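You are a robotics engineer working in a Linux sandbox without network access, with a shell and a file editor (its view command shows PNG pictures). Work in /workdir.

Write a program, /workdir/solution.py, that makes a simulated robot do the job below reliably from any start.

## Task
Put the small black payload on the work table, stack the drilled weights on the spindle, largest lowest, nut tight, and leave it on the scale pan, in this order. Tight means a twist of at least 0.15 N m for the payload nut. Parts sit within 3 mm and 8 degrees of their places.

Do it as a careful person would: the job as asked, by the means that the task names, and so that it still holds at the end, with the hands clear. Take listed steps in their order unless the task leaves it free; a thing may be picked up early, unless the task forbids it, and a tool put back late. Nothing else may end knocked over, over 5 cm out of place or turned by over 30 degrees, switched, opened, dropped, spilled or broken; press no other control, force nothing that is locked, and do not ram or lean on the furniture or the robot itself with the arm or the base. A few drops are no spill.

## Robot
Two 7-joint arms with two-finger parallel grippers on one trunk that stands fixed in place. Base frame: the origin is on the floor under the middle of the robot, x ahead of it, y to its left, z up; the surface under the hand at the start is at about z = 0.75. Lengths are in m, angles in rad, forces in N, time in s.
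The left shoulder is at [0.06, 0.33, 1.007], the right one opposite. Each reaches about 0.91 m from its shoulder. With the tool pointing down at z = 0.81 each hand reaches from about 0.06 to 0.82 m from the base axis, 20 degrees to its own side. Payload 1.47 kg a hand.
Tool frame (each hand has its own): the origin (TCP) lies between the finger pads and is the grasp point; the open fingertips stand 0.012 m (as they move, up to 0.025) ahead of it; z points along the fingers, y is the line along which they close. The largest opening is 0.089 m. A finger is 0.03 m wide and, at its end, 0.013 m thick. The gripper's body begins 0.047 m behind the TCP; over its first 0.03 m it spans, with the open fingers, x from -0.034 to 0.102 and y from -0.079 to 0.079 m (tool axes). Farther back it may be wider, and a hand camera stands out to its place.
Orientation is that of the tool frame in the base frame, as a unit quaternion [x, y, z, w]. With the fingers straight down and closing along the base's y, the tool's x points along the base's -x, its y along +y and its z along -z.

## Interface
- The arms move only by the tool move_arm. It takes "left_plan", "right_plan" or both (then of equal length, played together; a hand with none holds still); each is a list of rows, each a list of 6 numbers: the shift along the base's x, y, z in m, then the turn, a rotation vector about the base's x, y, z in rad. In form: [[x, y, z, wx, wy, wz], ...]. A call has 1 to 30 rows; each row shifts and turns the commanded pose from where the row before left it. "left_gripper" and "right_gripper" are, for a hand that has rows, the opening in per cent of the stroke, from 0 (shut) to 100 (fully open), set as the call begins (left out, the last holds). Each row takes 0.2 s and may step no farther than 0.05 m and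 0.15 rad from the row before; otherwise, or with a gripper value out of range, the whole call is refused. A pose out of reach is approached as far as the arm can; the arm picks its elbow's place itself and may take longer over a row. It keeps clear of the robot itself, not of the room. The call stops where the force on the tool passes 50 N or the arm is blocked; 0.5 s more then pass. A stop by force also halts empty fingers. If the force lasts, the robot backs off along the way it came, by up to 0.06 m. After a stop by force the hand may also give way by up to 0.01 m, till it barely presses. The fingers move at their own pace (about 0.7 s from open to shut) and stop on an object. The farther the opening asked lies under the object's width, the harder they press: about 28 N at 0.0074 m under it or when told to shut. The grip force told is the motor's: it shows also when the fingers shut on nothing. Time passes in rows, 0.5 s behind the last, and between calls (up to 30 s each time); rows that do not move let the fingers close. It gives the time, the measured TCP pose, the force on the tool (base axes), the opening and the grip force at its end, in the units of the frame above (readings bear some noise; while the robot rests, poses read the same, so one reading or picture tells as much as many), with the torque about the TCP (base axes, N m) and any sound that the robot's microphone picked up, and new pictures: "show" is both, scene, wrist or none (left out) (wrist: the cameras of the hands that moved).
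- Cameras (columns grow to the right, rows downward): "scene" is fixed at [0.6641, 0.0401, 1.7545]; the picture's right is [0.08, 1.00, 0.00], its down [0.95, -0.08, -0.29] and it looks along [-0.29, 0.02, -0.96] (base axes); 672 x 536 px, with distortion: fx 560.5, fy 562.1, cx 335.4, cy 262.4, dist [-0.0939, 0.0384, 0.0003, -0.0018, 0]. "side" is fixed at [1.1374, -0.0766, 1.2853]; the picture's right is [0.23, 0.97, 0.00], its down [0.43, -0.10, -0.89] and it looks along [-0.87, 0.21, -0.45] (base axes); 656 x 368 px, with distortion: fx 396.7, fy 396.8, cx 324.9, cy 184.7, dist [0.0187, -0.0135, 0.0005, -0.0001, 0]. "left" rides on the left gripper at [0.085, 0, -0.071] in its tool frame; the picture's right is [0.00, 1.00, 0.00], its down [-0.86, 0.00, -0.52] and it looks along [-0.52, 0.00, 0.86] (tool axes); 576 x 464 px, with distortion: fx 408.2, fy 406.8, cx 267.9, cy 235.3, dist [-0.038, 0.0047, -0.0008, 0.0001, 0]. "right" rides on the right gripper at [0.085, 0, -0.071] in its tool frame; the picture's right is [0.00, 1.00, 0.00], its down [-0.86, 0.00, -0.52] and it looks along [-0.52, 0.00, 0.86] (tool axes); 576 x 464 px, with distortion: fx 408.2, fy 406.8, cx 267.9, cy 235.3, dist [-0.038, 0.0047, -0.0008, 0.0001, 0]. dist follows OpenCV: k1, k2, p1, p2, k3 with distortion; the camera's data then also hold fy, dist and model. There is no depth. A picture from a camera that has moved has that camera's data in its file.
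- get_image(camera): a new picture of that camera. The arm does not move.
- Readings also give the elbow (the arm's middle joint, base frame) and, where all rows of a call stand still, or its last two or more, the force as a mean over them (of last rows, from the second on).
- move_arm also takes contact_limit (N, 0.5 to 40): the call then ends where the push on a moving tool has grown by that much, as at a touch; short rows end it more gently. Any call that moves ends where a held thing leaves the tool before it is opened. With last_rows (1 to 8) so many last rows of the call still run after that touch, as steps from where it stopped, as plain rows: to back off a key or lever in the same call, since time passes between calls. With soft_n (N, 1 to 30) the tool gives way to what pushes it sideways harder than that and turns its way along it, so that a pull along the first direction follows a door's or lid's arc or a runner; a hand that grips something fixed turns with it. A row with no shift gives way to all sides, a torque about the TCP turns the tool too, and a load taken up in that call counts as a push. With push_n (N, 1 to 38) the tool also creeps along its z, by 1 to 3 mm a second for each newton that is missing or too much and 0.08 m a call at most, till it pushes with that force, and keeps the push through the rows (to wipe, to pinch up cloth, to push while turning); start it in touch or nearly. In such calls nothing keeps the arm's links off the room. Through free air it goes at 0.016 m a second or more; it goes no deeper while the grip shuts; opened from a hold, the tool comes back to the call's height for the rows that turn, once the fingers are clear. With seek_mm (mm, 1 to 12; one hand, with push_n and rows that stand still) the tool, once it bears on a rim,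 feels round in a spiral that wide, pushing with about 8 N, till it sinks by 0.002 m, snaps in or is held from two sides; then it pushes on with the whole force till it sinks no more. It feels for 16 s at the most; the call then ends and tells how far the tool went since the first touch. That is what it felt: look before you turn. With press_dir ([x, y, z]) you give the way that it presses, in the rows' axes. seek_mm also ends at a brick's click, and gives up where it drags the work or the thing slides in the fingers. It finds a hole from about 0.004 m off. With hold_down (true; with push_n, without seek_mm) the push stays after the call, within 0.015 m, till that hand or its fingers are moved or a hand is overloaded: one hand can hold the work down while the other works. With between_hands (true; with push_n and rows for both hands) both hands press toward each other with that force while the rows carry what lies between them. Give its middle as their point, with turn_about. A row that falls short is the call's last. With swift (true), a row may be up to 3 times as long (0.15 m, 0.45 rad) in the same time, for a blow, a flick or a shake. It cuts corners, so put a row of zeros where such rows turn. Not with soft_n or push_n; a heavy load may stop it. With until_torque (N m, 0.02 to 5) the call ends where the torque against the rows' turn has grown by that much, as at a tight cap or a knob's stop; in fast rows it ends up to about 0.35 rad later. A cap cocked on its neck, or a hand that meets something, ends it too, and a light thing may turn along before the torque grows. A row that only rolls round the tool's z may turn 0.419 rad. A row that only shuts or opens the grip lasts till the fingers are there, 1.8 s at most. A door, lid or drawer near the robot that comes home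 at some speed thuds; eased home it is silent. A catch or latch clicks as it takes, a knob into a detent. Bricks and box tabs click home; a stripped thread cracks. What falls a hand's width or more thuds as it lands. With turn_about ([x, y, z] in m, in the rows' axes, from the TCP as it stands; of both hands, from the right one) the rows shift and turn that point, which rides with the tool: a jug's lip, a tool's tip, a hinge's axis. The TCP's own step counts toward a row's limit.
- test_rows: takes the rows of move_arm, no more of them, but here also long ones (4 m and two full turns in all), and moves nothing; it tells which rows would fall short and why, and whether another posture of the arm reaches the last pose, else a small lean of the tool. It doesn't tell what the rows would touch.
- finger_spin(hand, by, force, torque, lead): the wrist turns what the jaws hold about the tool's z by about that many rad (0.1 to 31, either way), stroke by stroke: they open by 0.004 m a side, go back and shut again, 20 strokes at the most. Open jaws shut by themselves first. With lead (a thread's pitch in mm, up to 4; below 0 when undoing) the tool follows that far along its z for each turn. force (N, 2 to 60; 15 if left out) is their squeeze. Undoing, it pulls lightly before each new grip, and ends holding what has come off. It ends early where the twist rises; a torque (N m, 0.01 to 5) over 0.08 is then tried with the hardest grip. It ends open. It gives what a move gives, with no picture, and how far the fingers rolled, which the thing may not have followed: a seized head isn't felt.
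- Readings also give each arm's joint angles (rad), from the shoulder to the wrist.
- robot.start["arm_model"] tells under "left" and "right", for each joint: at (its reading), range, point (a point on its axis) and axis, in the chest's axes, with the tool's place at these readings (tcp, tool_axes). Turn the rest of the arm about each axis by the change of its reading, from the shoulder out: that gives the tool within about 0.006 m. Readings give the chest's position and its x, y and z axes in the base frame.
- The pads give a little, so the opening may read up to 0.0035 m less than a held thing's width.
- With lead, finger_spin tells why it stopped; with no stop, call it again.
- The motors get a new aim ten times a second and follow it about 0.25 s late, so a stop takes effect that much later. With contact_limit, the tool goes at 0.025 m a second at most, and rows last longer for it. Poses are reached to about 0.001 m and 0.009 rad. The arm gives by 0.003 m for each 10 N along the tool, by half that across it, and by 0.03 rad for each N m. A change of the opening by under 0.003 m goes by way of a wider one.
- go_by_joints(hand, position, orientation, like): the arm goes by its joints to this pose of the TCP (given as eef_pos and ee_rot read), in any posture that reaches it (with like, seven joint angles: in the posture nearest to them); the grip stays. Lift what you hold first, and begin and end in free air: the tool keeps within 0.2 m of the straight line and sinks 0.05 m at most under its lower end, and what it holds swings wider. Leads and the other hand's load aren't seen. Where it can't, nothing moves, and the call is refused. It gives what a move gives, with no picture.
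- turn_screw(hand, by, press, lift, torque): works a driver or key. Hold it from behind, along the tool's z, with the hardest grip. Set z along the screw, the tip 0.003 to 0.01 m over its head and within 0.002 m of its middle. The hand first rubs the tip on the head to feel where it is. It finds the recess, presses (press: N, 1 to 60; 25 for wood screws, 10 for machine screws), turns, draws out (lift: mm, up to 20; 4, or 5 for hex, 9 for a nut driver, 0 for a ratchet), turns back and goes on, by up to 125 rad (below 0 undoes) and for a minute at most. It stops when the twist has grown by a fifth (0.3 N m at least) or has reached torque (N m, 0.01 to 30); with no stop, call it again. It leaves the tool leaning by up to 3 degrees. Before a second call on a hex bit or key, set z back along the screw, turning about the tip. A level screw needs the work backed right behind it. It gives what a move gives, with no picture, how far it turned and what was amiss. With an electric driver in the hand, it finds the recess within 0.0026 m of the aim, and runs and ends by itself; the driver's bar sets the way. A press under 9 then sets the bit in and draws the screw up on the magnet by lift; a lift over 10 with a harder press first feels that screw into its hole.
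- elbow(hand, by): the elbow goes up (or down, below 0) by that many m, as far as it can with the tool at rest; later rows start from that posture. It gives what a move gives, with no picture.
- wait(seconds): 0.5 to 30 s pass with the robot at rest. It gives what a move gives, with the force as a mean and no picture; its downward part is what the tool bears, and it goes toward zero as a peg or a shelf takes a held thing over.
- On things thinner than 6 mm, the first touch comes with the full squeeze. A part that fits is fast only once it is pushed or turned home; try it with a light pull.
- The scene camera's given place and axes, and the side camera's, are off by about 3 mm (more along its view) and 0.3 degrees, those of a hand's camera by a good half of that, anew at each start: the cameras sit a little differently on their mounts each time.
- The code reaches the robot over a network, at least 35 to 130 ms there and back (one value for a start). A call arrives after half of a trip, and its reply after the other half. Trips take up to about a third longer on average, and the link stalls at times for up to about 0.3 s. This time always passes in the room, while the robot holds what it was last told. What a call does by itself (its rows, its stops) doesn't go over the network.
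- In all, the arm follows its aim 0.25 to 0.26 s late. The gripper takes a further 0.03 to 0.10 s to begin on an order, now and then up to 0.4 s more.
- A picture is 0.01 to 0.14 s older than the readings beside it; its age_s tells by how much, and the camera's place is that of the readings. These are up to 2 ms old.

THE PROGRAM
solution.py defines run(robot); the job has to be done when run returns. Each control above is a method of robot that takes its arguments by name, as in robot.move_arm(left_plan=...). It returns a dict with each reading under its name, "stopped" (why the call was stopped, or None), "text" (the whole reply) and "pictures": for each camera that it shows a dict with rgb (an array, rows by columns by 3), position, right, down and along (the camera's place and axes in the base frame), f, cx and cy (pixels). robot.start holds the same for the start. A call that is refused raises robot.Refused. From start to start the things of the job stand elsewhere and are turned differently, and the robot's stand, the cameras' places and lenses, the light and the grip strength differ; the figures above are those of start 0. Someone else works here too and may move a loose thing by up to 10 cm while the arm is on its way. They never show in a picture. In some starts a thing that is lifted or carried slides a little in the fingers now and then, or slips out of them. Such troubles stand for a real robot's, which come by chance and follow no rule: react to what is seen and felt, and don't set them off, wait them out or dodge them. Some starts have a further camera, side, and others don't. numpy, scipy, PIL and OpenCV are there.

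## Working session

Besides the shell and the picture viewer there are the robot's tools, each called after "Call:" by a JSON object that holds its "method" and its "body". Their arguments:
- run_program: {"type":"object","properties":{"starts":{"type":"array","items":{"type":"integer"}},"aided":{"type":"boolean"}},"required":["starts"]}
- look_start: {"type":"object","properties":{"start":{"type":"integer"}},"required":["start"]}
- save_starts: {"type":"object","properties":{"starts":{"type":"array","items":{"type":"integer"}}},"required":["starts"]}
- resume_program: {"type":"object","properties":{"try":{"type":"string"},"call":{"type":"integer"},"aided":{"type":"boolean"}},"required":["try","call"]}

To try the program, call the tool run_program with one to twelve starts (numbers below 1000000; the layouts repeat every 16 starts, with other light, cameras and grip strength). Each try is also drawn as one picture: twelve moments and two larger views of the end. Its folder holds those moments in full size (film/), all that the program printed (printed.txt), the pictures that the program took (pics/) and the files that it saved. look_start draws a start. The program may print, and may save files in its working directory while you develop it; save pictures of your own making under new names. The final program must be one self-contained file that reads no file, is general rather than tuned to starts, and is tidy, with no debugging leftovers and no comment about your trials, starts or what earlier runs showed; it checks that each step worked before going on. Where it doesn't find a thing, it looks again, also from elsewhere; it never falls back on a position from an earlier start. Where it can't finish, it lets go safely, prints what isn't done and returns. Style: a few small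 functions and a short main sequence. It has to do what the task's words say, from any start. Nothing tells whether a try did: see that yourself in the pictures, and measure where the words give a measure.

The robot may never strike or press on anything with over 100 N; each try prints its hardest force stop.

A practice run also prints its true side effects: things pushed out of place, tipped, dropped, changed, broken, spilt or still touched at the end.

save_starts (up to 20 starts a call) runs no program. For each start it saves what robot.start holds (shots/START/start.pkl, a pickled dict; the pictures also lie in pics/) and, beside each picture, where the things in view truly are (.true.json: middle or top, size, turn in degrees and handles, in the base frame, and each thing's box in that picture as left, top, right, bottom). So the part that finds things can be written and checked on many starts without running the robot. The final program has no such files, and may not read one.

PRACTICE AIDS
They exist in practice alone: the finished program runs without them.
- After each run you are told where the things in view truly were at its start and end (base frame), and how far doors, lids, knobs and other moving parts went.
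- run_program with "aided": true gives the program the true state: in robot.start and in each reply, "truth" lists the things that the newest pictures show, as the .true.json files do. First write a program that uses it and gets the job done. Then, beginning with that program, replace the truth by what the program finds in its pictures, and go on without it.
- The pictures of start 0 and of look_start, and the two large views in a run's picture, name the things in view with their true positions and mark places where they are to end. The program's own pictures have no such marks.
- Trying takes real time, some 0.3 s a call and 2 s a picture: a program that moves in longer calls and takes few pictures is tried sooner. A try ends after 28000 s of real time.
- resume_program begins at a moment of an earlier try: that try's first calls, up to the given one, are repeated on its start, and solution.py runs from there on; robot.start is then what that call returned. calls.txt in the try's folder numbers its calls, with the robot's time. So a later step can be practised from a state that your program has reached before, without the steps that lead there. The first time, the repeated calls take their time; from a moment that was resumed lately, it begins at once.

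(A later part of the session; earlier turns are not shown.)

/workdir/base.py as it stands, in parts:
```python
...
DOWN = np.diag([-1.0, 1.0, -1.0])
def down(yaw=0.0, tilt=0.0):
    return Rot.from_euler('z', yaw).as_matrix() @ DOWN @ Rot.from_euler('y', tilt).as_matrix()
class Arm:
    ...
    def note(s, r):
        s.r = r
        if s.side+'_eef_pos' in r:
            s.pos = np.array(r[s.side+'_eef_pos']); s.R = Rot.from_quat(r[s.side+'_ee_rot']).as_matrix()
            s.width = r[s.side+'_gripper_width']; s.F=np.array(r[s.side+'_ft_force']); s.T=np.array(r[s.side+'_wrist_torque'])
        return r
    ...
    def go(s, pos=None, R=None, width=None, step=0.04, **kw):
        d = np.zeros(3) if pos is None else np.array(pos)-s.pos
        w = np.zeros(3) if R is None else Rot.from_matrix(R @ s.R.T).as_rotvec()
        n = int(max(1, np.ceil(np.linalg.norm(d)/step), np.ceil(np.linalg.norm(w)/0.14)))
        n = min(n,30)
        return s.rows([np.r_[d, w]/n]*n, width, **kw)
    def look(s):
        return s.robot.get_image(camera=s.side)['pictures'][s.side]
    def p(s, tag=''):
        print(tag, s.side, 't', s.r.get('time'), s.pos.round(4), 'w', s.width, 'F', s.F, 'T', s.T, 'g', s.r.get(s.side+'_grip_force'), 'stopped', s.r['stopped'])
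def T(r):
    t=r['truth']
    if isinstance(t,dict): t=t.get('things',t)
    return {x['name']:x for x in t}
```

```bash
cd /workdir; ls runs/002_start0 runs/002_start0/pics; head -12 runs/002_start0/printed.txt | cut -c1-300; head -20 runs/002_start0/calls.txt | cut -c1-200
cat > mont.py <<'E'
import sys,cv2,numpy as np
def mont(ims,out,cols=3,scale=1.0,labels=None):
    ims=[cv2.imread(i) if isinstance(i,str) else i for i in ims]
    h=max(i.shape[0] for i in ims); w=max(i.shape[1] for i in ims)
    rows=(len(ims)+cols-1)//cols
    M=np.zeros((rows*h,cols*w,3),np.uint8)
    for k,i in enumerate(ims):
        i=i.copy()
        if labels: cv2.putText(i,str(labels[k]),(4,16),0,0.5,(0,255,0),1)
        M[k//cols*h:k//cols*h+i.shape[0],k%cols*w:k%cols*w+i.shape[1]]=i
    if scale!=1: M=cv2.resize(M,None,fx=scale,fy=scale,interpolation=cv2.INTER_AREA if scale<1 else cv2.INTER_CUBIC)
    cv2.imwrite(out,M)
if __name__=='__main__':
    mont(sys.argv[4:],sys.argv[1],int(sys.argv[2]),float(sys.argv[3]),[f.split('/')[-1] for f in sys.argv[4:]])
E
python3 mont.py viz/a.png 3 1 $(ls runs/002_start0/pics/*left.png | sed -n 2,7p)
```

```text
runs/002_start0:
calls.txt
film
film.png
pics
printed.txt
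solution.py

runs/002_start0/pics:
000_left.json
000_left.png
000_right.json
000_right.png
000_scene.json
000_scene.png
000_side.json
000_side.png
004_left.json
004_left.png
010_left.json
010_left.png
016_left.json
016_left.png
023_left.json
023_left.png
029_left.json
029_left.png
035_left.json
035_left.png
039_left.json
039_left.png
<class 'list'> [{'name': 'small black payload', 'centre': [0.493, 0.222, 0.875], 'size': [0.054, 0.046, 0.036], 'yaw': 9.0, 'tilt': 0, 'foot_top_z': [0.857, 0.893]}, {'name': 'work table', 'top': [0.657, -0.15, 0.75], 'size': [0.894, 1.28], 'yaw': 0.0}, {'name': 'scale pan', 'top': [0.496, 0.227, 0.
 right t 2.1 [ 0.3505 -0.3509  1.1497] w 0.0887 F [-0.4 -0.7  0.3] T [ 0.03  0.01 -0.02] g 0.0 stopped None
time: 2.1
left_eef_pos: [0.3499, 0.1754, 1.1569]
left_ee_rot: [0.0, 1.0, 0.001, 0.0]
left_ft_force: [-0.2, 0.4, 0.2]
left_wrist_torque: [-0.01, -0.02, 0.01]
left_gripper_width: 0.0886
left_grip_force: 0.0
left_joint angles: [0.909, -0.478, -0.286, 1.923, -0.133, 1.679, -2.501]
left_elbow: [0.015, 0.4081, 1.2926]
right_eef_pos: [0.3505, -0.3509, 1.1497]
1 2.1 s move_arm
2 3.9 s move_arm
3 4.8 s move_arm
4 5.8 s move_arm
5 6.9 s move_arm
6 7.7 s move_arm
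7 10.0 s move_arm
8 10.8 s move_arm
9 12.2 s move_arm
10 13.7 s move_arm
11 14.5 s move_arm
12 15.7 s move_arm
13 16.6 s move_arm
14 18.2 s move_arm
15 19.8 s move_arm
16 20.7 s move_arm
17 22.7 s move_arm
18 25.8 s move_arm
19 27.4 s move_arm
20 29.0 s move_arm
```

View /workdir/viz/a.png

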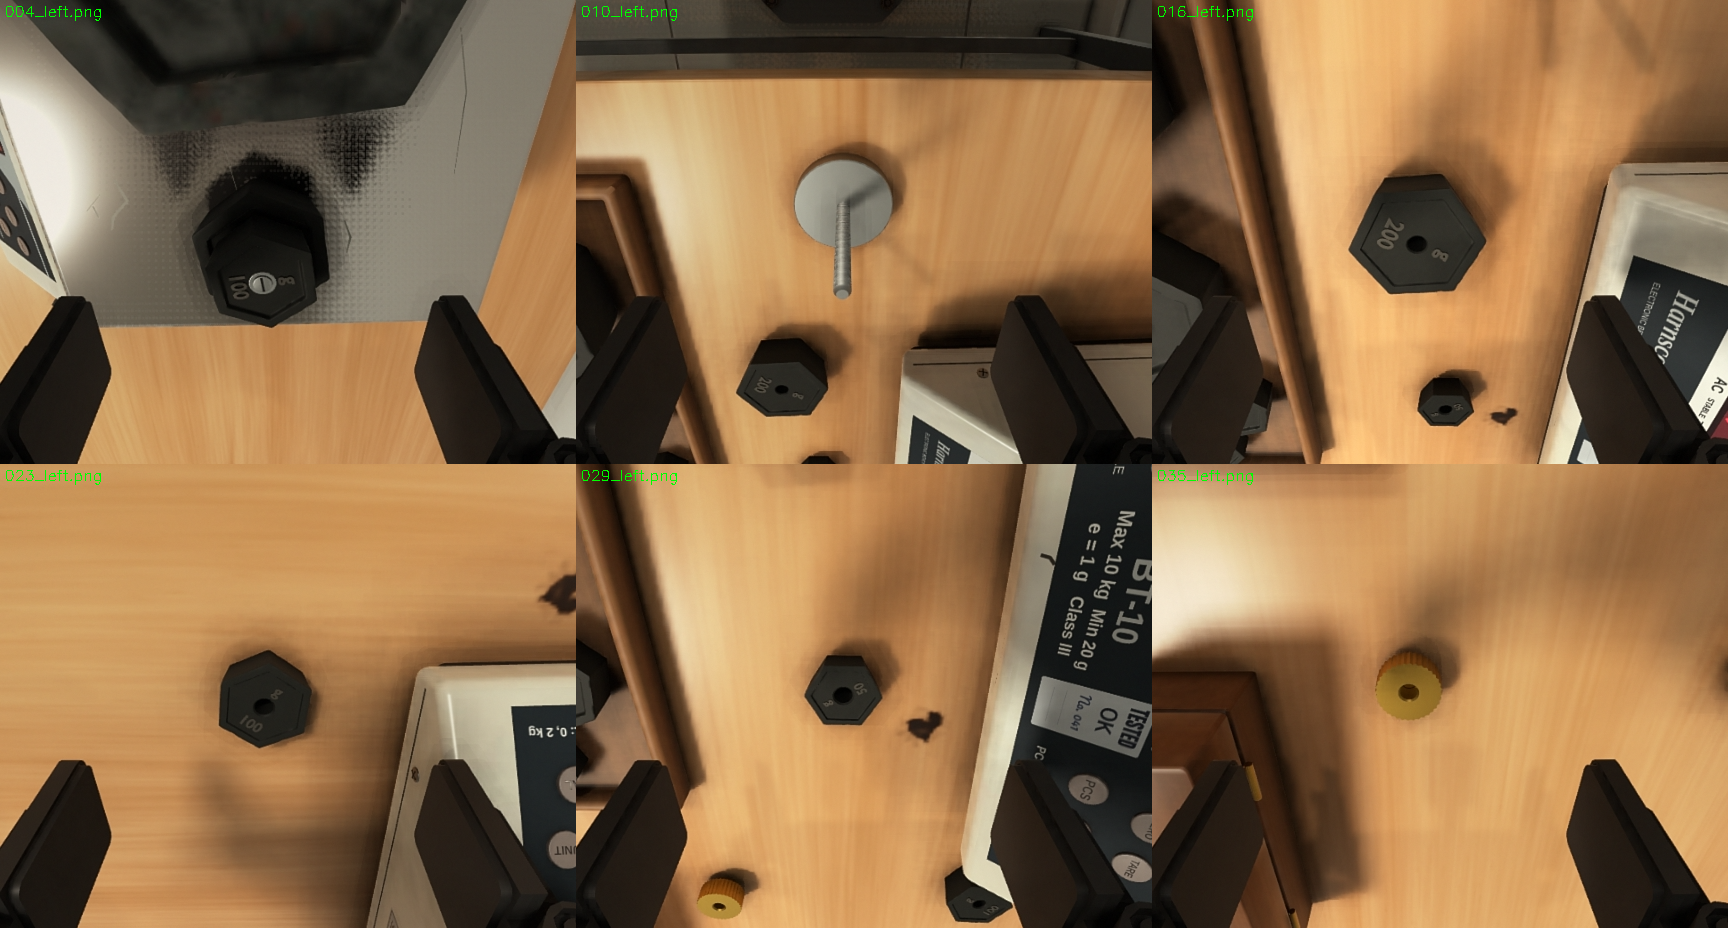

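```bash
cd /workdir; python3 -c "
import cv2,numpy as np
from mont import mont
P='runs/002_start0/pics/'
ims=[]
for f,(x,y) in zip(['004','010','016','023','029','035'],[(262,250),(268,225),(265,235),(265,235),(268,228),(257,222)]):
    im=cv2.imread(P+f+'_left.png')[y-85:y+85,x-85:x+85]
    im=(255*(im/255.)**0.6).astype(np.uint8)
    ims.append(cv2.resize(im,None,fx=3,fy=3,interpolation=cv2.INTER_CUBIC))
mont(ims,'viz/a.png',3)
"; cat runs/002_start0/pics/010_left.json;  grep -E "^[a-z ]* left t" runs/002_start0/printed.txt | head -5
```

```text
{"position": [0.168, 0.0243, 0.9208], "right": [-0.001, 1.0, -0.0026], "down": [0.8567, 0.0022, 0.5157], "along": [0.5157, -0.0017, -0.8567], "f": 408.2, "cx": 267.9, "cy": 235.3, "fy": 406.8, "dist": [-0.038, 0.0047, -0.0008, 0.0001, 0], "model": "radial", "age_s": 0.016} left t 3.9 [0.495  0.2232 0.9987] w 0.0886 F [-0.1  0.5  0.6] T [0.   0.05 0.03] g 0.1 stopped None
small black payload left t 5.8 [0.4917 0.2227 0.9286] w 0.0886 F [-0.7  0.1 -0.3] T [-0.01  0.   -0.03] g 0.0 stopped None
 left t 10.0 [0.2528 0.0229 0.9987] w 0.0886 F [ 0.2 -0.7  0.4] T [ 0.   -0.01  0.  ] g 0.1 stopped None
payload spindle left t 12.2 [0.2523 0.0232 0.8498] w 0.0886 F [ 0.2  0.7 -0.2] T [ 0.01  0.02 -0.01] g 0.0 stopped None
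 left t 15.7 [ 0.3666 -0.0115  0.9982] w 0.0886 F [ 0.1 -0.2 -0.5] T [ 0.03  0.   -0.02] g 0.0 stopped None
```

View /workdir/viz/a.png

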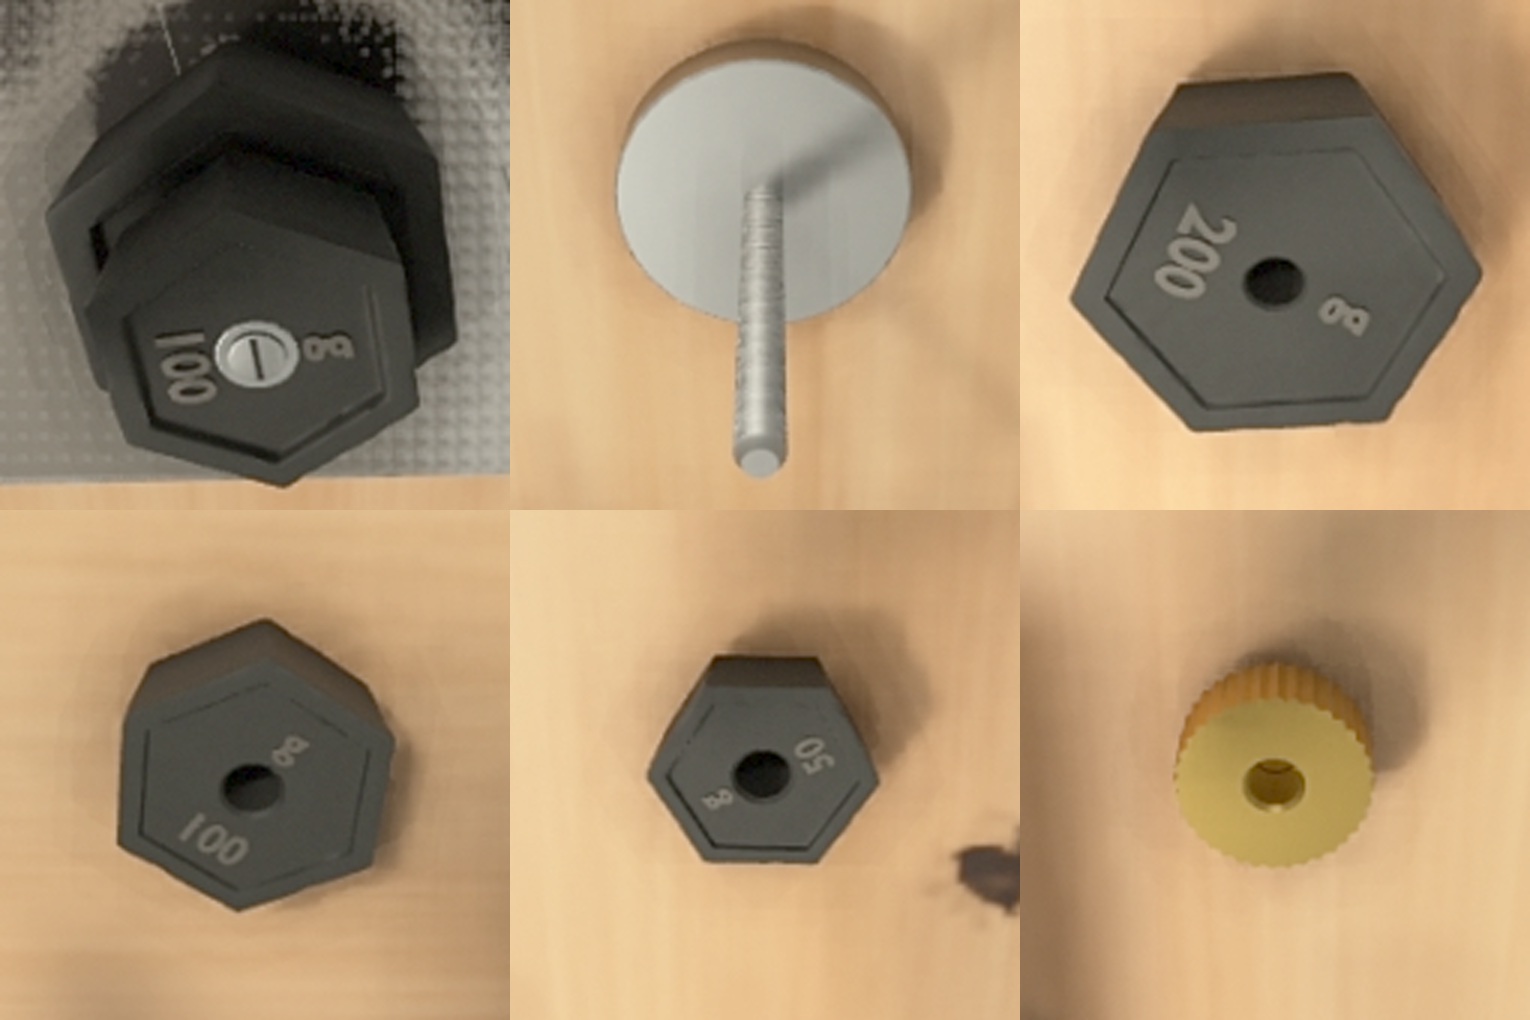

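```bash
cd /workdir; cat base.py > solution.py; cat >> solution.py <<'E'
def run(robot):
    L=Arm(robot,'left'); R=Arm(robot,'right')
    R.go([0.35,-0.35,1.15])
    def e(tag): print(tag,L.r['time'],L.pos, np.degrees(Rot.from_matrix(L.R@DOWN.T).as_rotvec()).round(2),L.width,L.r['stopped'])
    e('start')
    L.rows([[0.05,0,0,0,0,0]]*4); e('+0.2x')
    L.note(robot.wait(seconds=0.5)); e('wait')
    L.note(robot.wait(seconds=1)); e('wait')
    L.rows([[0,0,0,0,0,0]]); e('zero')
    L.rows([[0,-0.05,0,0,0,0]]*3); e('-0.15y')
    L.rows([[0,0,-0.05,0,0,0]]*3); e('-0.15z')
    L.rows([[0.05,0,0,0,0,0]]*3); e('+0.15x')
    L.note(robot.wait(seconds=1)); e('wait')
    L.rows([[-0.05,0,0,0,0,0]]*3+[[0]*6]*2); e('-0.15x +2 zeros')
    L.note(robot.wait(seconds=1)); e('wait')
    for i in range(4):
        L.rows([[0.0003,0,0,0,0,0]]); e('+0.3mm x')
    for i in range(4):
        L.rows([[0,0.0003,0,0,0,0]]); e('+0.3mm y')
    for i in range(3):
        L.rows([[0,0,-0.01,0,0,0]]); e('-10mm z')
    L.rows([[0,0,-0.01,0,0,0]]*5); e('-50mm z')
    L.rows([[0,0,0,0,0,0.14]]*10); e('1.4 rad')
    print(L.r["left joints allow a turn about the tool's z of"])
    L.note(robot.wait(seconds=1)); e('wait')
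    L.rows([[0,0,0,0,0,-0.4]]*7); e('-2.8 rad')
    print(L.r["left joints allow a turn about the tool's z of"])
    L.note(robot.wait(seconds=1)); e('wait')
    L.rows([[0,0,0,0,0,0.35]]*4); e('1.4 rad')
    for w in [70,50,30,10,0]:
        L.note(robot.move_arm(left_plan=[[0]*6],left_gripper=w,show='wrist')); e('grip %d'%w); print(L.r['left_grip_force'])
    print(robot.test_rows(left_plan=[[0.3,0,-0.2,0,0,0]])['text'])
    print(robot.test_rows(left_plan=[[0.5,0,-0.2,0,0,0]]))
E
```

```text
(no output)
```

Call:
{"method": "run_program", "body": {"starts": [0]}}

```text
start 0: the program ran to its end; ended at 47 s after 35 calls; force stops 0; side effects: none; picture: runs/003_start0/film.png
truly, at the start (base frame, m): small black payload middle [0.493, 0.222, 0.875], turned 9.0 degrees; work table top [0.657, -0.15, 0.75], turned 0.0 degrees; scale pan top [0.496, 0.227, 0.857], turned 1.0 degrees; payload spindle middle [0.253, 0.024, 0.785], turned -87.0 degrees; large drilled weight middle [0.364, -0.011, 0.76], turned -25.0 degrees; medium drilled weight middle [0.614, 0.081, 0.758], turned 144.0 degrees; small drilled weight middle [0.477, 0.005, 0.756], turned -152.0 degrees; payload nut middle [0.619, -0.069, 0.757], turned 48.0 degrees; two kilo iron weight middle [0.382, 0.218, 0.879], turned 37.0 degrees; steel scale pan middle [0.44, 0.226, 0.851], turned 1.0 degrees; scale power switch middle [0.324, 0.187, 0.805], turned to 12.0 degrees (shut -12.0, open 12.0); bench scale middle [0.441, 0.199, 0.802], turned 1.0 degrees; zero key middle [0.488, 0.096, 0.821], slid to -0.0 (shut 0.0, open 0.001); tare key middle [0.506, 0.096, 0.821], slid to -0.0 (shut 0.0, open 0.001); pieces key middle [0.483, 0.081, 0.809], slid to -0.0 (shut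 0.0, open 0.001); unit key middle [0.524, 0.097, 0.821], slid to -0.0 (shut 0.0, open 0.001)
truly, at the end (base frame, m): small black payload middle [0.493, 0.222, 0.875], turned 9.0 degrees; work table top [0.657, -0.15, 0.75], turned 0.0 degrees; scale pan top [0.496, 0.227, 0.857], turned 1.0 degrees; payload spindle middle [0.253, 0.024, 0.785], turned -87.0 degrees; large drilled weight middle [0.364, -0.011, 0.76], turned -25.0 degrees; medium drilled weight middle [0.614, 0.081, 0.758], turned 144.0 degrees; small drilled weight middle [0.477, 0.005, 0.756], turned -152.0 degrees; payload nut middle [0.619, -0.069, 0.757], turned 48.0 degrees; unit key middle [0.524, 0.097, 0.821], slid to -0.0 (shut 0.0, open 0.001); tare key middle [0.506, 0.096, 0.821], slid to -0.0 (shut 0.0, open 0.001); zero key middle [0.488, 0.096, 0.821], slid to -0.0 (shut 0.0, open 0.001); cal key middle [0.519, 0.082, 0.809], slid to -0.0 (shut 0.0, open 0.001); memory plus key middle [0.501, 0.082, 0.809], slid to -0.0 (shut 0.0, open 0.001); pieces key middle [0.483, 0.081, 0.809], slid to -0.0 (shut 0.0, open 0.001); hundred gram iron weight middle [0.468, -0.106, 0.764], turned -12.0 degrees; steel scale pan middle [0.44, 0.226, 0.851], turned 1.0 degrees
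truly, parts that move: scale power switch turns from -12 (shut) to 12 (open) degrees: 12 at the start, 12 to 12 on the way, 12 at the end; zero key slides from 0 (shut) to 1 (open) mm: -0 at the start, -0 to -0 on the way, -0 at the end; tare key slides from 0 (shut) to 1 (open) mm: -0 at the start, -0 to -0 on the way, -0 at the end; pieces key slides from 0 (shut) to 1 (open) mm: -0 at the start, -0 to -0 on the way, -0 at the end; unit key slides from 0 (shut) to 1 (open) mm: -0 at the start, -0 to -0 on the way, -0 at the end; cal key slides from 0 (shut) to 1 (open) mm: -0 at the start, -0 to -0 on the way, -0 at the end; memory plus key slides from 0 (shut) to 1 (open) mm: -0 at the start, -0 to -0 on the way, -0 at the end; weight case lid turns from 0 (shut) to 105 (open) degrees: -0 at the start, -0 to -0 on the way, -0 at the end
86 None
zero 8.4 [0.5483 0.1761 1.157 ] [0.11 0.   0.  ] 0.0886 None
-0.15y 9.6 [0.5485 0.0261 1.1559] [ 0.23 -0.23  0.11] 0.0886 None
-0.15z 11.0 [0.5485 0.0267 1.0062] [0.11 0.   0.  ] 0.0886 None
+0.15x 12.8 [0.6646 0.0277 1.0056] [0.23 0.   0.  ] 0.0886 None
wait 14.5 [0.6645 0.0277 1.0055] [0.34 0.   0.  ] 0.0886 None
-0.15x +2 zeros 16.5 [0.5155 0.0265 1.0062] [ 0.   -0.11 -0.11] 0.0886 None
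wait 18.2 [0.5156 0.0264 1.0064] [ 0.   -0.11 -0.11] 0.0886 None
+0.3mm x 19.0 [0.5156 0.0264 1.0064] [ 0.   -0.11 -0.11] 0.0886 None
+0.3mm x 19.8 [0.5165 0.0271 1.0063] [ 0.   -0.11  0.  ] 0.0886 None
+0.3mm x 20.7 [0.516  0.0266 1.0063] [ 0.   -0.11 -0.11] 0.0886 None
+0.3mm x 21.5 [0.517  0.0265 1.0064] [ 0.   -0.11 -0.11] 0.0886 None
+0.3mm y 22.3 [0.5169 0.0265 1.0063] [ 0.   -0.11 -0.11] 0.0886 None
+0.3mm y 23.2 [0.5171 0.0278 1.0065] [ 0.   -0.11 -0.11] 0.0886 None
+0.3mm y 24.0 [0.5171 0.0277 1.0066] [ 0.   -0.11 -0.11] 0.0886 None
+0.3mm y 24.8 [0.5171 0.0277 1.0065] [ 0.   -0.11 -0.11] 0.0886 None
-10mm z 25.6 [0.5172 0.0285 0.9971] [ 0.   -0.11 -0.11] 0.0886 None
-10mm z 26.5 [0.5164 0.0285 0.987 ] [ 0.   -0.11 -0.11] 0.0886 None
-10mm z 27.3 [0.5173 0.0293 0.9773] [ 0.   -0.11 -0.11] 0.0886 None
-50mm z 28.9 [0.5165 0.028  0.9255] [ 0.   -0.11 -0.11] 0.0886 None
1.4 rad 31.6 [0.5172 0.0281 0.9261] [ 0.    0.   80.51] 0.0886 None
[1.745, -4.887]
wait 33.2 [0.5171 0.028  0.9261] [ 0.    0.   80.34] 0.0886 None
-2.8 rad 37.3 [0.5166 0.0284 0.9252] [  0.     0.   -71.36] 0.0886 None
[0.0, -6.283]
wait 39.0 [0.5165 0.0283 0.9252] [  0.    -0.12 -71.36] 0.0886 None
1.4 rad 41.1 [0.5164 0.028  0.9266] [ 0.11 -0.11  8.49] 0.0886 None
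grip 70 42.2 [0.5164 0.028  0.9266] [ 0.11 -0.11  8.49] 0.0618 None
0.0
grip 50 43.4 [0.5164 0.028  0.9266] [ 0.11 -0.11  8.49] 0.0439 None
0.2
grip 30 44.5 [0.5164 0.028  0.9266] [ 0.11 -0.11  8.49] 0.0268 None
0.2
grip 10 45.5 [0.5164 0.028  0.9266] [ 0.11 -0.11  8.49] 0.0079 None
0.1
grip 0 46.5 [0.5164 0.028  0.9266] [ 0.11 -0.11  8.49] 0.0 None
22.0
left hand would fall short: row 1 (row 1: the arm is stretched; short by 0.117 m and 0.0 rad; no clear posture reaches the last pose from here)
{'stopped': None, 'text': 'left hand would fall short: row 1 (row 1: the arm is stretched; short by 0.327 m and 0.0 rad; no clear posture reaches the last pose from here)', 'left hand would fall short': 'row 1 (row 1: the arm is stretched; short by 0.327 m and 0.0 rad; no clear posture reaches the last pose from here)', 'pictures': {}}
```

```bash
cd /workdir; cat $(ls -d runs/* | tail -1)/printed.txt | cut -c1-700
```

```text
start 0.0 [0.35   0.1755 1.1569] [0.11 0.   0.  ] 0.0886 None
+0.2x 4.1 [0.548  0.1761 1.1569] [0.11 0.   0.  ] 0.0886 None
wait 5.2 [0.5472 0.1758 1.1568] [0.11 0.   0.  ] 0.0886 None
wait 6.8 [0.5472 0.1758 1.1569] [0.11 0.   0.  ] 0.0886 None
zero 8.4 [0.5483 0.1761 1.157 ] [0.11 0.   0.  ] 0.0886 None
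-0.15y 9.6 [0.5485 0.0261 1.1559] [ 0.23 -0.23  0.11] 0.0886 None
-0.15z 11.0 [0.5485 0.0267 1.0062] [0.11 0.   0.  ] 0.0886 None
+0.15x 12.8 [0.6646 0.0277 1.0056] [0.23 0.   0.  ] 0.0886 None
wait 14.5 [0.6645 0.0277 1.0055] [0.34 0.   0.  ] 0.0886 None
-0.15x +2 zeros 16.5 [0.5155 0.0265 1.0062] [ 0.   -0.11 -0.11] 0.0886 None
wait 18.2 [0.5156 0.0264 1.0064] [ 0.   -0.11 -0.11] 0.0886 None
+0.3mm x 19.0 [0.5156 0.0264 1.0064] [ 0.   -0.11 -0.11] 0.0886 None
+0.3mm x 19.8 [0.5165 0.0271 1.0063] [ 0.   -0.11  0.  ] 0.0886 None
+0.3mm x 20.7 [0.516  0.0266 1.0063] [ 0.   -0.11 -0.11] 0.0886 None
+0.3mm x 21.5 [0.517  0.0265 1.0064] [ 0.   -0.11 -0.11] 0.0886 None
+0.3mm y 22.3 [0.5169 0.0265 1.0063] [ 0.   -0.11 -0.11] 0.0886 None
+0.3mm y 23.2 [0.5171 0.0278 1.0065] [ 0.   -0.11 -0.11] 0.0886 None
+0.3mm y 24.0 [0.5171 0.0277 1.0066] [ 0.   -0.11 -0.11] 0.0886 None
+0.3mm y 24.8 [0.5171 0.0277 1.0065] [ 0.   -0.11 -0.11] 0.0886 None
-10mm z 25.6 [0.5172 0.0285 0.9971] [ 0.   -0.11 -0.11] 0.0886 None
-10mm z 26.5 [0.5164 0.0285 0.987 ] [ 0.   -0.11 -0.11] 0.0886 None
-10mm z 27.3 [0.5173 0.0293 0.9773] [ 0.   -0.11 -0.11] 0.0886 None
-50mm z 28.9 [0.5165 0.028  0.9255] [ 0.   -0.11 -0.11] 0.0886 None
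1.4 rad 31.6 [0.5172 0.0281 0.9261] [ 0.    0.   80.51] 0.0886 None
[1.745, -4.887]
wait 33.2 [0.5171 0.028  0.9261] [ 0.    0.   80.34] 0.0886 None
-2.8 rad 37.3 [0.5166 0.0284 0.9252] [  0.     0.   -71.36] 0.0886 None
[0.0, -6.283]
wait 39.0 [0.5165 0.0283 0.9252] [  0.    -0.12 -71.36] 0.0886 None
1.4 rad 41.1 [0.5164 0.028  0.9266] [ 0.11 -0.11  8.49] 0.0886 None
grip 70 42.2 [0.5164 0.028  0.9266] [ 0.11 -0.11  8.49] 0.0618 None
0.0
grip 50 43.4 [0.5164 0.028  0.9266] [ 0.11 -0.11  8.49] 0.0439 None
0.2
grip 30 44.5 [0.5164 0.028  0.9266] [ 0.11 -0.11  8.49] 0.0268 None
0.2
grip 10 45.5 [0.5164 0.028  0.9266] [ 0.11 -0.11  8.49] 0.0079 None
0.1
grip 0 46.5 [0.5164 0.028  0.9266] [ 0.11 -0.11  8.49] 0.0 None
22.0
left hand would fall short: row 1 (row 1: the arm is stretched; short by 0.117 m and 0.0 rad; no clear posture reaches the last pose from here)
{'stopped': None, 'text': 'left hand would fall short: row 1 (row 1: the arm is stretched; short by 0.327 m and 0.0 rad; no clear posture reaches the last pose from here)', 'left hand would fall short': 'row 1 (row 1: the arm is stretched; short by 0.327 m and 0.0 rad; no clear posture reaches the last pose from here)', 'pictures': {}}
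```

```bash
cd /workdir; cat >> base.py <<'E'
def tip(w):
    y=0.035465-(0.0889-w)/2
    return 0.012+np.sqrt(0.055**2-y*y)-0.042039
def fine(A,pos,R=None,tol=0.0004,n=6,**kw):
    A.go(pos,R,**kw)
    for i in range(n):
        if np.linalg.norm((A.pos-pos)[:2])<tol: break
        A.go(pos,R)
E
cat base.py > solution.py; cat >> solution.py <<'E'
def run(robot):
    t=T(robot.start)
    L=Arm(robot,'left'); R=Arm(robot,'right')
    R.go([0.35,-0.35,1.15])
    def pick(n,w,z0=0.75,pref=0,zs=0.93,width=None,gap=0.003):
        c=np.array(t[n]['centre']); yaw=np.radians((t[n]['yaw']-pref+30)%60-30+pref)
        if n in('payload nut','payload spindle'): yaw=np.radians(pref)
        L.go([L.pos[0],L.pos[1],max(zs,L.pos[2])])
        L.go([c[0],c[1],zs],down(yaw),width=w+0.014)
        z=z0+gap+tip(w)
        fine(L,[c[0],c[1],z+0.03],down(yaw))
        L.go([c[0],c[1],z],contact_limit=8,show='wrist'); L.p('down '+n)
        L.rows([[0]*6],width=0,show='wrist'); L.p('shut')
        L.go([c[0],c[1],zs],show='wrist'); L.p('up')
        return z
    def put(xy,z,w,zs=0.93):
        L.go([xy[0],xy[1],zs],down(0))
        fine(L,[xy[0],xy[1],z+0.015],down(0))
        L.go([xy[0],xy[1],z-0.01],contact_limit=4,step=0.003); L.p('put, expected %.4f'%z)
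        L.rows([[0]*6],width=w+0.014,show='wrist'); L.p('open')
        L.go([xy[0],xy[1],zs])
    z=pick('small black payload',0.046,0.857,zs=0.98)
    put([0.66,0.3],z-0.107,0.046,0.98)
    S=np.array(t['payload spindle']['centre'][:2])
    for n,w,base,pref in [('large drilled weight',0.046,0.755,30),('medium drilled weight',0.034,0.776,0),('small drilled weight',0.027,0.793,30)]:
        z=pick(n,w,pref=pref)
        L.go([S[0],S[1],0.93],down(0))
        fine(L,[S[0],S[1],z+0.07+0.04],down(0)); L.look()
        fine(L,[S[0],S[1],z+0.07+0.006],down(0)); L.look(); L.p('over')
        L.go([S[0],S[1],z+0.07-0.01],contact_limit=3,step=0.002,show='wrist'); L.p('in')
        L.go([S[0],S[1],z+base-0.75-0.008],contact_limit=5,step=0.005,show='wrist'); L.p('down; bottom at %.4f'%(L.pos[2]-z+0.75))
        L.rows([[0]*6],width=w+0.014,show='wrist'); L.p('open')
        L.go([S[0],S[1],0.93],show='wrist')
        tt=T(L.r); print({k:(v.get('centre'),v.get('tilt'),v.get('foot_top_z')) for k,v in tt.items() if 'drilled' in k or 'spindle' in k})
    z=pick('payload nut',0.026)
    L.go([S[0],S[1],0.93],down(0))
    fine(L,[S[0],S[1],z+0.07+0.03],down(0)); L.look()
    fine(L,[S[0],S[1],z+0.07+0.006],down(0)); L.look(); L.p('over')
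    L.go([S[0],S[1],z+0.07-0.01],contact_limit=3,step=0.002,show='wrist'); L.p('in; bottom at %.4f'%(L.pos[2]-z+0.75))
    tt=T(L.r); print({k:(v.get('centre'),v.get('tilt'),v.get('foot_top_z')) for k,v in tt.items() if 'nut' in k or 'spindle' in k})
E
```

```text
(no output)
```

Call:
{"method": "run_program", "body": {"starts": [0], "aided": true}}

```text
start 0: the program ran to its end; ended at 149 s after 130 calls; force stops 0; side effects: load nut is still touched; picture: runs/004_start0/film.png
truly, at the start (base frame, m): small black payload middle [0.493, 0.222, 0.875], turned 9.0 degrees; work table top [0.657, -0.15, 0.75], turned 0.0 degrees; scale pan top [0.496, 0.227, 0.857], turned 1.0 degrees; payload spindle middle [0.253, 0.024, 0.785], turned -87.0 degrees; large drilled weight middle [0.364, -0.011, 0.76], turned -25.0 degrees; medium drilled weight middle [0.614, 0.081, 0.758], turned 144.0 degrees; small drilled weight middle [0.477, 0.005, 0.756], turned -152.0 degrees; payload nut middle [0.619, -0.069, 0.757], turned 48.0 degrees; two kilo iron weight middle [0.382, 0.218, 0.879], turned 37.0 degrees; steel scale pan middle [0.44, 0.226, 0.851], turned 1.0 degrees; scale power switch middle [0.324, 0.187, 0.805], turned to 12.0 degrees (shut -12.0, open 12.0); bench scale middle [0.441, 0.199, 0.802], turned 1.0 degrees; zero key middle [0.488, 0.096, 0.821], slid to -0.0 (shut 0.0, open 0.001); tare key middle [0.506, 0.096, 0.821], slid to -0.0 (shut 0.0, open 0.001); pieces key middle [0.483, 0.081, 0.809], slid to -0.0 (shut 0.0, open 0.001); unit key middle [0.524, 0.097, 0.821], slid to -0.0 (shut 0.0, open 0.001)
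truly, at the end (base frame, m): small black payload middle [0.661, 0.299, 0.768], turned 0.0 degrees; scale pan top [0.496, 0.227, 0.857], turned 1.0 degrees; payload spindle middle [0.254, 0.02, 0.785], turned -87.0 degrees; large drilled weight middle [0.255, 0.02, 0.77], turned -61.0 degrees; medium drilled weight middle [0.679, 0.123, 0.758], turned 142.0 degrees; small drilled weight middle [0.121, -0.145, 0.052], turned 86.0 degrees; payload nut middle [0.251, 0.024, 0.827], turned 48.0 degrees; one kilo iron weight middle [0.3, -0.136, 0.773], turned 4.0 degrees; five hundred gram iron weight middle [0.396, -0.128, 0.769], turned -6.0 degrees; wooden weight tray middle [0.39, -0.135, 0.758], turned 0.0 degrees; two kilo iron weight middle [0.382, 0.218, 0.879], turned 37.0 degrees; pieces key middle [0.483, 0.081, 0.809], slid to -0.0 (shut 0.0, open 0.001); lid middle [0.27, -0.485, 0.96], turned -55.0 degrees; zero key middle [0.488, 0.096, 0.821], slid to -0.0 (shut 0.0, open 0.001); memory plus key middle [0.501, 0.082, 0.809], slid to -0.0 (shut 0.0, open 0.001); bench scale middle [0.441, 0.199, 0.802], turned 1.0 degrees
truly, parts that move: scale power switch turns from -12 (shut) to 12 (open) degrees: 12 at the start, 12 to 12 on the way, 12 at the end; zero key slides from 0 (shut) to 1 (open) mm: -0 at the start, -0 to -0 on the way, -0 at the end; tare key slides from 0 (shut) to 1 (open) mm: -0 at the start, -0 to -0 on the way, -0 at the end; pieces key slides from 0 (shut) to 1 (open) mm: -0 at the start, -0 to -0 on the way, -0 at the end; unit key slides from 0 (shut) to 1 (open) mm: -0 at the start, -0 to -0 on the way, -0 at the end; memory plus key slides from 0 (shut) to 1 (open) mm: -0 at the start, -0 to -0 on the way, -0 at the end; cal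 key slides from 0 (shut) to 1 (open) mm: -0 at the start, -0 to -0 on the way, -0 at the end; weight case lid turns from 0 (shut) to 105 (open) degrees: -0 at the start, -0 to -0 on the way, -0 at the end
ne
{'payload spindle': ([0.254, 0.02, 0.785], 0, [0.75, 0.82]), 'large drilled weight': ([0.255, 0.021, 0.77], 0, [0.759, 0.78]), 'medium drilled weight': ([0.679, 0.123, 0.758], 0, [0.75, 0.767]), 'small drilled weight': ([0.477, 0.005, 0.756], 0, [0.75, 0.763])}
down small drilled weight left t 104.6 [0.4762 0.0045 0.7777] w 0.0411 F [0.2 0.1 0.3] T [ 0.   -0.01 -0.03] g 0.1 stopped None
shut left t 105.8 [0.4763 0.0044 0.7781] w 0.0273 F [-0.3 -0.5  0.8] T [-0.02 -0.02 -0.02] g 28.2 stopped None
up left t 107.4 [0.4751 0.0055 0.9292] w 0.0273 F [ 0.   0.9 -0.5] T [ 0.01 -0.03  0.02] g 27.7 stopped None
over left t 116.5 [0.2533 0.024  0.8551] w 0.0273 F [-0.5  0.3 -0.3] T [-0.01 -0.04 -0.02] g 27.7 stopped None
in left t 118.3 [0.2528 0.0246 0.848 ] w 0.0273 F [ 0.3 -1.2  0.7] T [-0.02  0.02  0.03] g 27.6 stopped stopped in row 5 (left hand): the force on the tool changed by as much as was asked; the commanded pose now lies on the row's line, as far along as the tool got
down; bottom at 0.8202 left t 119.3 [0.2527 0.0246 0.848 ] w 0.0273 F [-0.7  0.2  0. ] T [ 0.01  0.02 -0.02] g 27.6 stopped stopped in row 2 (left hand): the force on the tool changed by as much as was asked; the commanded pose now lies on the row's line, as far along as the tool got
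open left t 120.4 [0.2527 0.0246 0.848 ] w 0.0412 F [-0.1 -0.2 -0.4] T [0.   0.04 0.  ] g 0.0 stopped None
{'payload spindle': ([0.254, 0.02, 0.785], 0, [0.75, 0.82]), 'large drilled weight': ([0.255, 0.02, 0.77], 0, [0.759, 0.78]), 'medium drilled weight': ([0.679, 0.123, 0.758], 0, [0.75, 0.767]), 'small drilled weight': ([0.121, -0.145, 0.052], 0, [0.046, 0.059])}
down payload nut left t 132.1 [ 0.6202 -0.0692  0.778 ] w 0.0398 F [-0.6 -0.3  0.1] T [ 0.01 -0.04 -0.01] g 0.0 stopped None
shut left t 133.1 [ 0.6202 -0.0693  0.7781] w 0.0264 F [0.1 0.4 0. ] T [ 0.03 -0.01 -0.01] g 27.9 stopped None
up left t 134.7 [ 0.6163 -0.0689  0.931 ] w 0.0264 F [-0.2 -0.6  1.7] T [ 0.01 -0.02  0.  ] g 28.1 stopped None
over left t 147.1 [0.2532 0.0241 0.8535] w 0.0264 F [ 0.1 -1.3 -1.3] T [ 0.   -0.01  0.  ] g 27.6 stopped None
in; bottom at 0.8197 left t 148.9 [0.2527 0.024  0.8475] w 0.0264 F [0.4 0.4 0.8] T [0.04 0.03 0.02] g 28.3 stopped stopped in row 5 (left hand): the force on the tool changed by as much as was asked; the commanded pose now lies on the row's line, as far along as the tool got
{'payload spindle': ([0.254, 0.02, 0.785], 0, [0.75, 0.82]), 'payload nut': ([0.251, 0.024, 0.827], 1, [0.819, 0.834])}
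```

```bash
cd /workdir; D=$(ls -d runs/* | tail -1); cat $D/printed.txt | cut -c1-500; tail -3 $D/calls.txt; ls $D/pics/*.png | xargs -n1 basename | tr '\n' ' '
```

```text
down small black payload left t 12.5 [0.4931 0.2209 0.8836] w 0.0603 F [-0.5  0.5  0.1] T [-0.03  0.04  0.02] g 0.0 stopped None
shut left t 14.3 [0.4937 0.2209 0.8841] w 0.046 F [ 0.4 -0.4  0.6] T [-0.01  0.04 -0.02] g 27.7 stopped None
up left t 15.7 [0.4927 0.2232 0.9804] w 0.046 F [ 0.   0.9 -2.2] T [-0.02  0.01  0.  ] g 27.7 stopped None
put, expected 0.7761 left t 26.4 [0.6606 0.299  0.7772] w 0.046 F [ 0.  -0.1 -2.7] T [-0.01  0.03  0.01] g 27.9 stopped stopped in row 7 (left hand): the force on the tool changed by as much as was asked; the commanded pose now lies on the row's line, as far along as the tool got
open left t 27.4 [0.6597 0.2994 0.7772] w 0.0605 F [-0.8 -0.5  0.3] T [ 0.04 -0.01 -0.02] g 0.0 stopped None
down large drilled weight left t 36.3 [ 0.3631 -0.0107  0.7759] w 0.0605 F [ 1.  -0.2  0.5] T [0.01 0.   0.02] g 0.0 stopped None
shut left t 37.9 [ 0.3632 -0.0108  0.7762] w 0.046 F [ 0.2  0.3 -0.2] T [ 0.07 -0.01  0.01] g 27.5 stopped None
up left t 39.5 [ 0.3643 -0.0118  0.9305] w 0.046 F [ 0.   0.4 -1.4] T [ 0.01 -0.04  0.  ] g 27.6 stopped None
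over left t 48.2 [0.2529 0.0243 0.8533] w 0.046 F [-0.6 -0.3 -2.9] T [ 0.   -0.04  0.  ] g 27.4 stopped None
in left t 50.8 [0.2523 0.0238 0.8346] w 0.046 F [-0.1  0.6 -2.2] T [ 0.03  0.   -0.01] g 27.8 stopped None
down; bottom at 0.7598 left t 54.0 [0.2546 0.0239 0.7859] w 0.046 F [-1.5 -1.1 -2.8] T [0.03 0.01 0.  ] g 28.1 stopped stopped in row 13 (left hand): the force on the tool changed by as much as was asked; the commanded pose now lies on the row's line, as far along as the tool got
open left t 55.0 [0.2535 0.0238 0.7862] w 0.0606 F [ 0.7 -0.4  0.4] T [-0.04  0.   -0.02] g 0.1 stopped None
{'payload spindle': ([0.254, 0.024, 0.785], 0, [0.75, 0.82]), 'large drilled weight': ([0.255, 0.024, 0.77], 0, [0.759, 0.78]), 'medium drilled weight': ([0.614, 0.081, 0.758], 0, [0.75, 0.767]), 'small drilled weight': ([0.477, 0.005, 0.756], 0, [0.75, 0.763])}
down medium drilled weight left t 68.2 [0.6131 0.0808 0.7783] w 0.0485 F [-0.1  0.1  0.2] T [0. 0. 0.] g 0.2 stopped None
shut left t 69.4 [0.6132 0.0807 0.7787] w 0.0 F [0.  0.3 0.4] T [-0.02 -0.03  0.02] g 22.8 stopped None
up left t 71.6 [0.6151 0.0811 0.9276] w 0.0 F [ 0.3 -0.6 -0.2] T [-0.03 -0.04  0.  ] g 22.9 stopped None
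over left t 87.9 [0.2535 0.0248 0.8532] w 0.0 F [-0.1 -0.1 -0.7] T [ 0.03 -0.04 -0.04] g 22.8 stopped None
in left t 90.1 [0.2527 0.0245 0.844 ] w 0.0 F [-0.2 -0.2  1.1] T [ 0.    0.02 -0.01] g 22.0 stopped stopped in row 7 (left hand): the force on the tool changed by as much as was asked; the commanded pose now lies on the row's line, as far along as the tool got
down; bottom at 0.8167 left t 91.1 [0.2527 0.0244 0.8441] w 0.0 F [-0.1 -0.3 -0.2] T [-0.01  0.01 -0.01] g 22.4 stopped stopped in row 2 (left hand): the force on the tool changed by as much as was asked; the commanded pose now lies on the row's line, as far along as the tool got
open left t 92.4 [0.2522 0.0246 0.8436] w 0.0485 F [ 0.1 -0.5 -0.9] T [-0.01 -0.01  0.  ] g 0.0 stopped None
{'payload spindle': ([0.254, 0.02, 0.785], 0, [0.75, 0.82]), 'large drilled weight': ([0.255, 0.021, 0.77], 0, [0.759, 0.78]), 'medium drilled weight': ([0.679, 0.123, 0.758], 0, [0.75, 0.767]), 'small drilled weight': ([0.477, 0.005, 0.756], 0, [0.75, 0.763])}
down small drilled weight left t 104.6 [0.4762 0.0045 0.7777] w 0.0411 F [0.2 0.1 0.3] T [ 0.   -0.01 -0.03] g 0.1 stopped None
shut left t 105.8 [0.4763 0.0044 0.7781] w 0.0273 F [-0.3 -0.5  0.8] T [-0.02 -0.02 -0.02] g 28.2 stopped None
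up left t 107.4 [0.4751 0.0055 0.9292] w 0.0273 F [ 0.   0.9 -0.5] T [ 0.01 -0.03  0.02] g 27.7 stopped None
over left t 116.5 [0.2533 0.024  0.8551] w 0.0273 F [-0.5  0.3 -0.3] T [-0.01 -0.04 -0.02] g 27.7 stopped None
in left t 118.3 [0.2528 0.0246 0.848 ] w 0.0273 F [ 0.3 -1.2  0.7] T [-0.02  0.02  0.03] g 27.6 stopped stopped in row 5 (left hand): the force on the tool changed by as much as was asked; the commanded pose now lies on the row's line, as far along as the tool got
down; bottom at 0.8202 left t 119.3 [0.2527 0.0246 0.848 ] w 0.0273 F [-0.7  0.2  0. ] T [ 0.01  0.02 -0.02] g 27.6 stopped stopped in row 2 (left hand): the force on the tool changed by as much as was asked; the commanded pose now lies on the row's line, as far along as the tool got
open left t 120.4 [0.2527 0.0246 0.848 ] w 0.0412 F [-0.1 -0.2 -0.4] T [0.   0.04 0.  ] g 0.0 stopped None
{'payload spindle': ([0.254, 0.02, 0.785], 0, [0.75, 0.82]), 'large drilled weight': ([0.255, 0.02, 0.77], 0, [0.759, 0.78]), 'medium drilled weight': ([0.679, 0.123, 0.758], 0, [0.75, 0.767]), 'small drilled weight': ([0.121, -0.145, 0.052], 0, [0.046, 0.059])}
down payload nut left t 132.1 [ 0.6202 -0.0692  0.778 ] w 0.0398 F [-0.6 -0.3  0.1] T [ 0.01 -0.04 -0.01] g 0.0 stopped None
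shut left t 133.1 [ 0.6202 -0.0693  0.7781] w 0.0264 F [0.1 0.4 0. ] T [ 0.03 -0.01 -0.01] g 27.9 stopped None
up left t 134.7 [ 0.6163 -0.0689  0.931 ] w 0.0264 F [-0.2 -0.6  1.7] T [ 0.01 -0.02  0.  ] g 28.1 stopped None
over left t 147.1 [0.2532 0.0241 0.8535] w 0.0264 F [ 0.1 -1.3 -1.3] T [ 0.   -0.01  0.  ] g 27.6 stopped None
in; bottom at 0.8197 left t 148.9 [0.2527 0.024  0.8475] w 0.0264 F [0.4 0.4 0.8] T [0.04 0.03 0.02] g 28.3 stopped stopped in row 5 (left hand): the force on the tool changed by as much as was asked; the commanded pose now lies on the row's line, as far along as the tool got
{'payload spindle': ([0.254, 0.02, 0.785], 0, [0.75, 0.82]), 'payload nut': ([0.251, 0.024, 0.827], 1, [0.819, 0.834])}
128 147.1 s move_arm
129 147.2 s get_image
130 148.9 s move_arm
000_left.png 000_right.png 000_scene.png 000_side.png 012_left.png 014_left.png 015_left.png 027_left.png 033_left.png 034_left.png 035_left.png 046_left.png 048_left.png 049_left.png 051_left.png 052_left.png 053_left.png 065_left.png 067_left.png 068_left.png 079_left.png 088_left.png 089_left.png 090_left.png 092_left.png 093_left.png 105_left.png 106_left.png 107_left.png 118_left.png 120_left.png 121_left.png 122_left.png 123_left.png 125_left.png 134_left.png 135_left.png 136_left.png 147_left.png 152_left.png 153_left.png 
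```

```bash
cd /workdir; P=runs/004_start0/pics; python3 mont.py viz/a.png 3 1 $P/{034,046,048,065,118,152}_left.png
```

```text
(no output)
```

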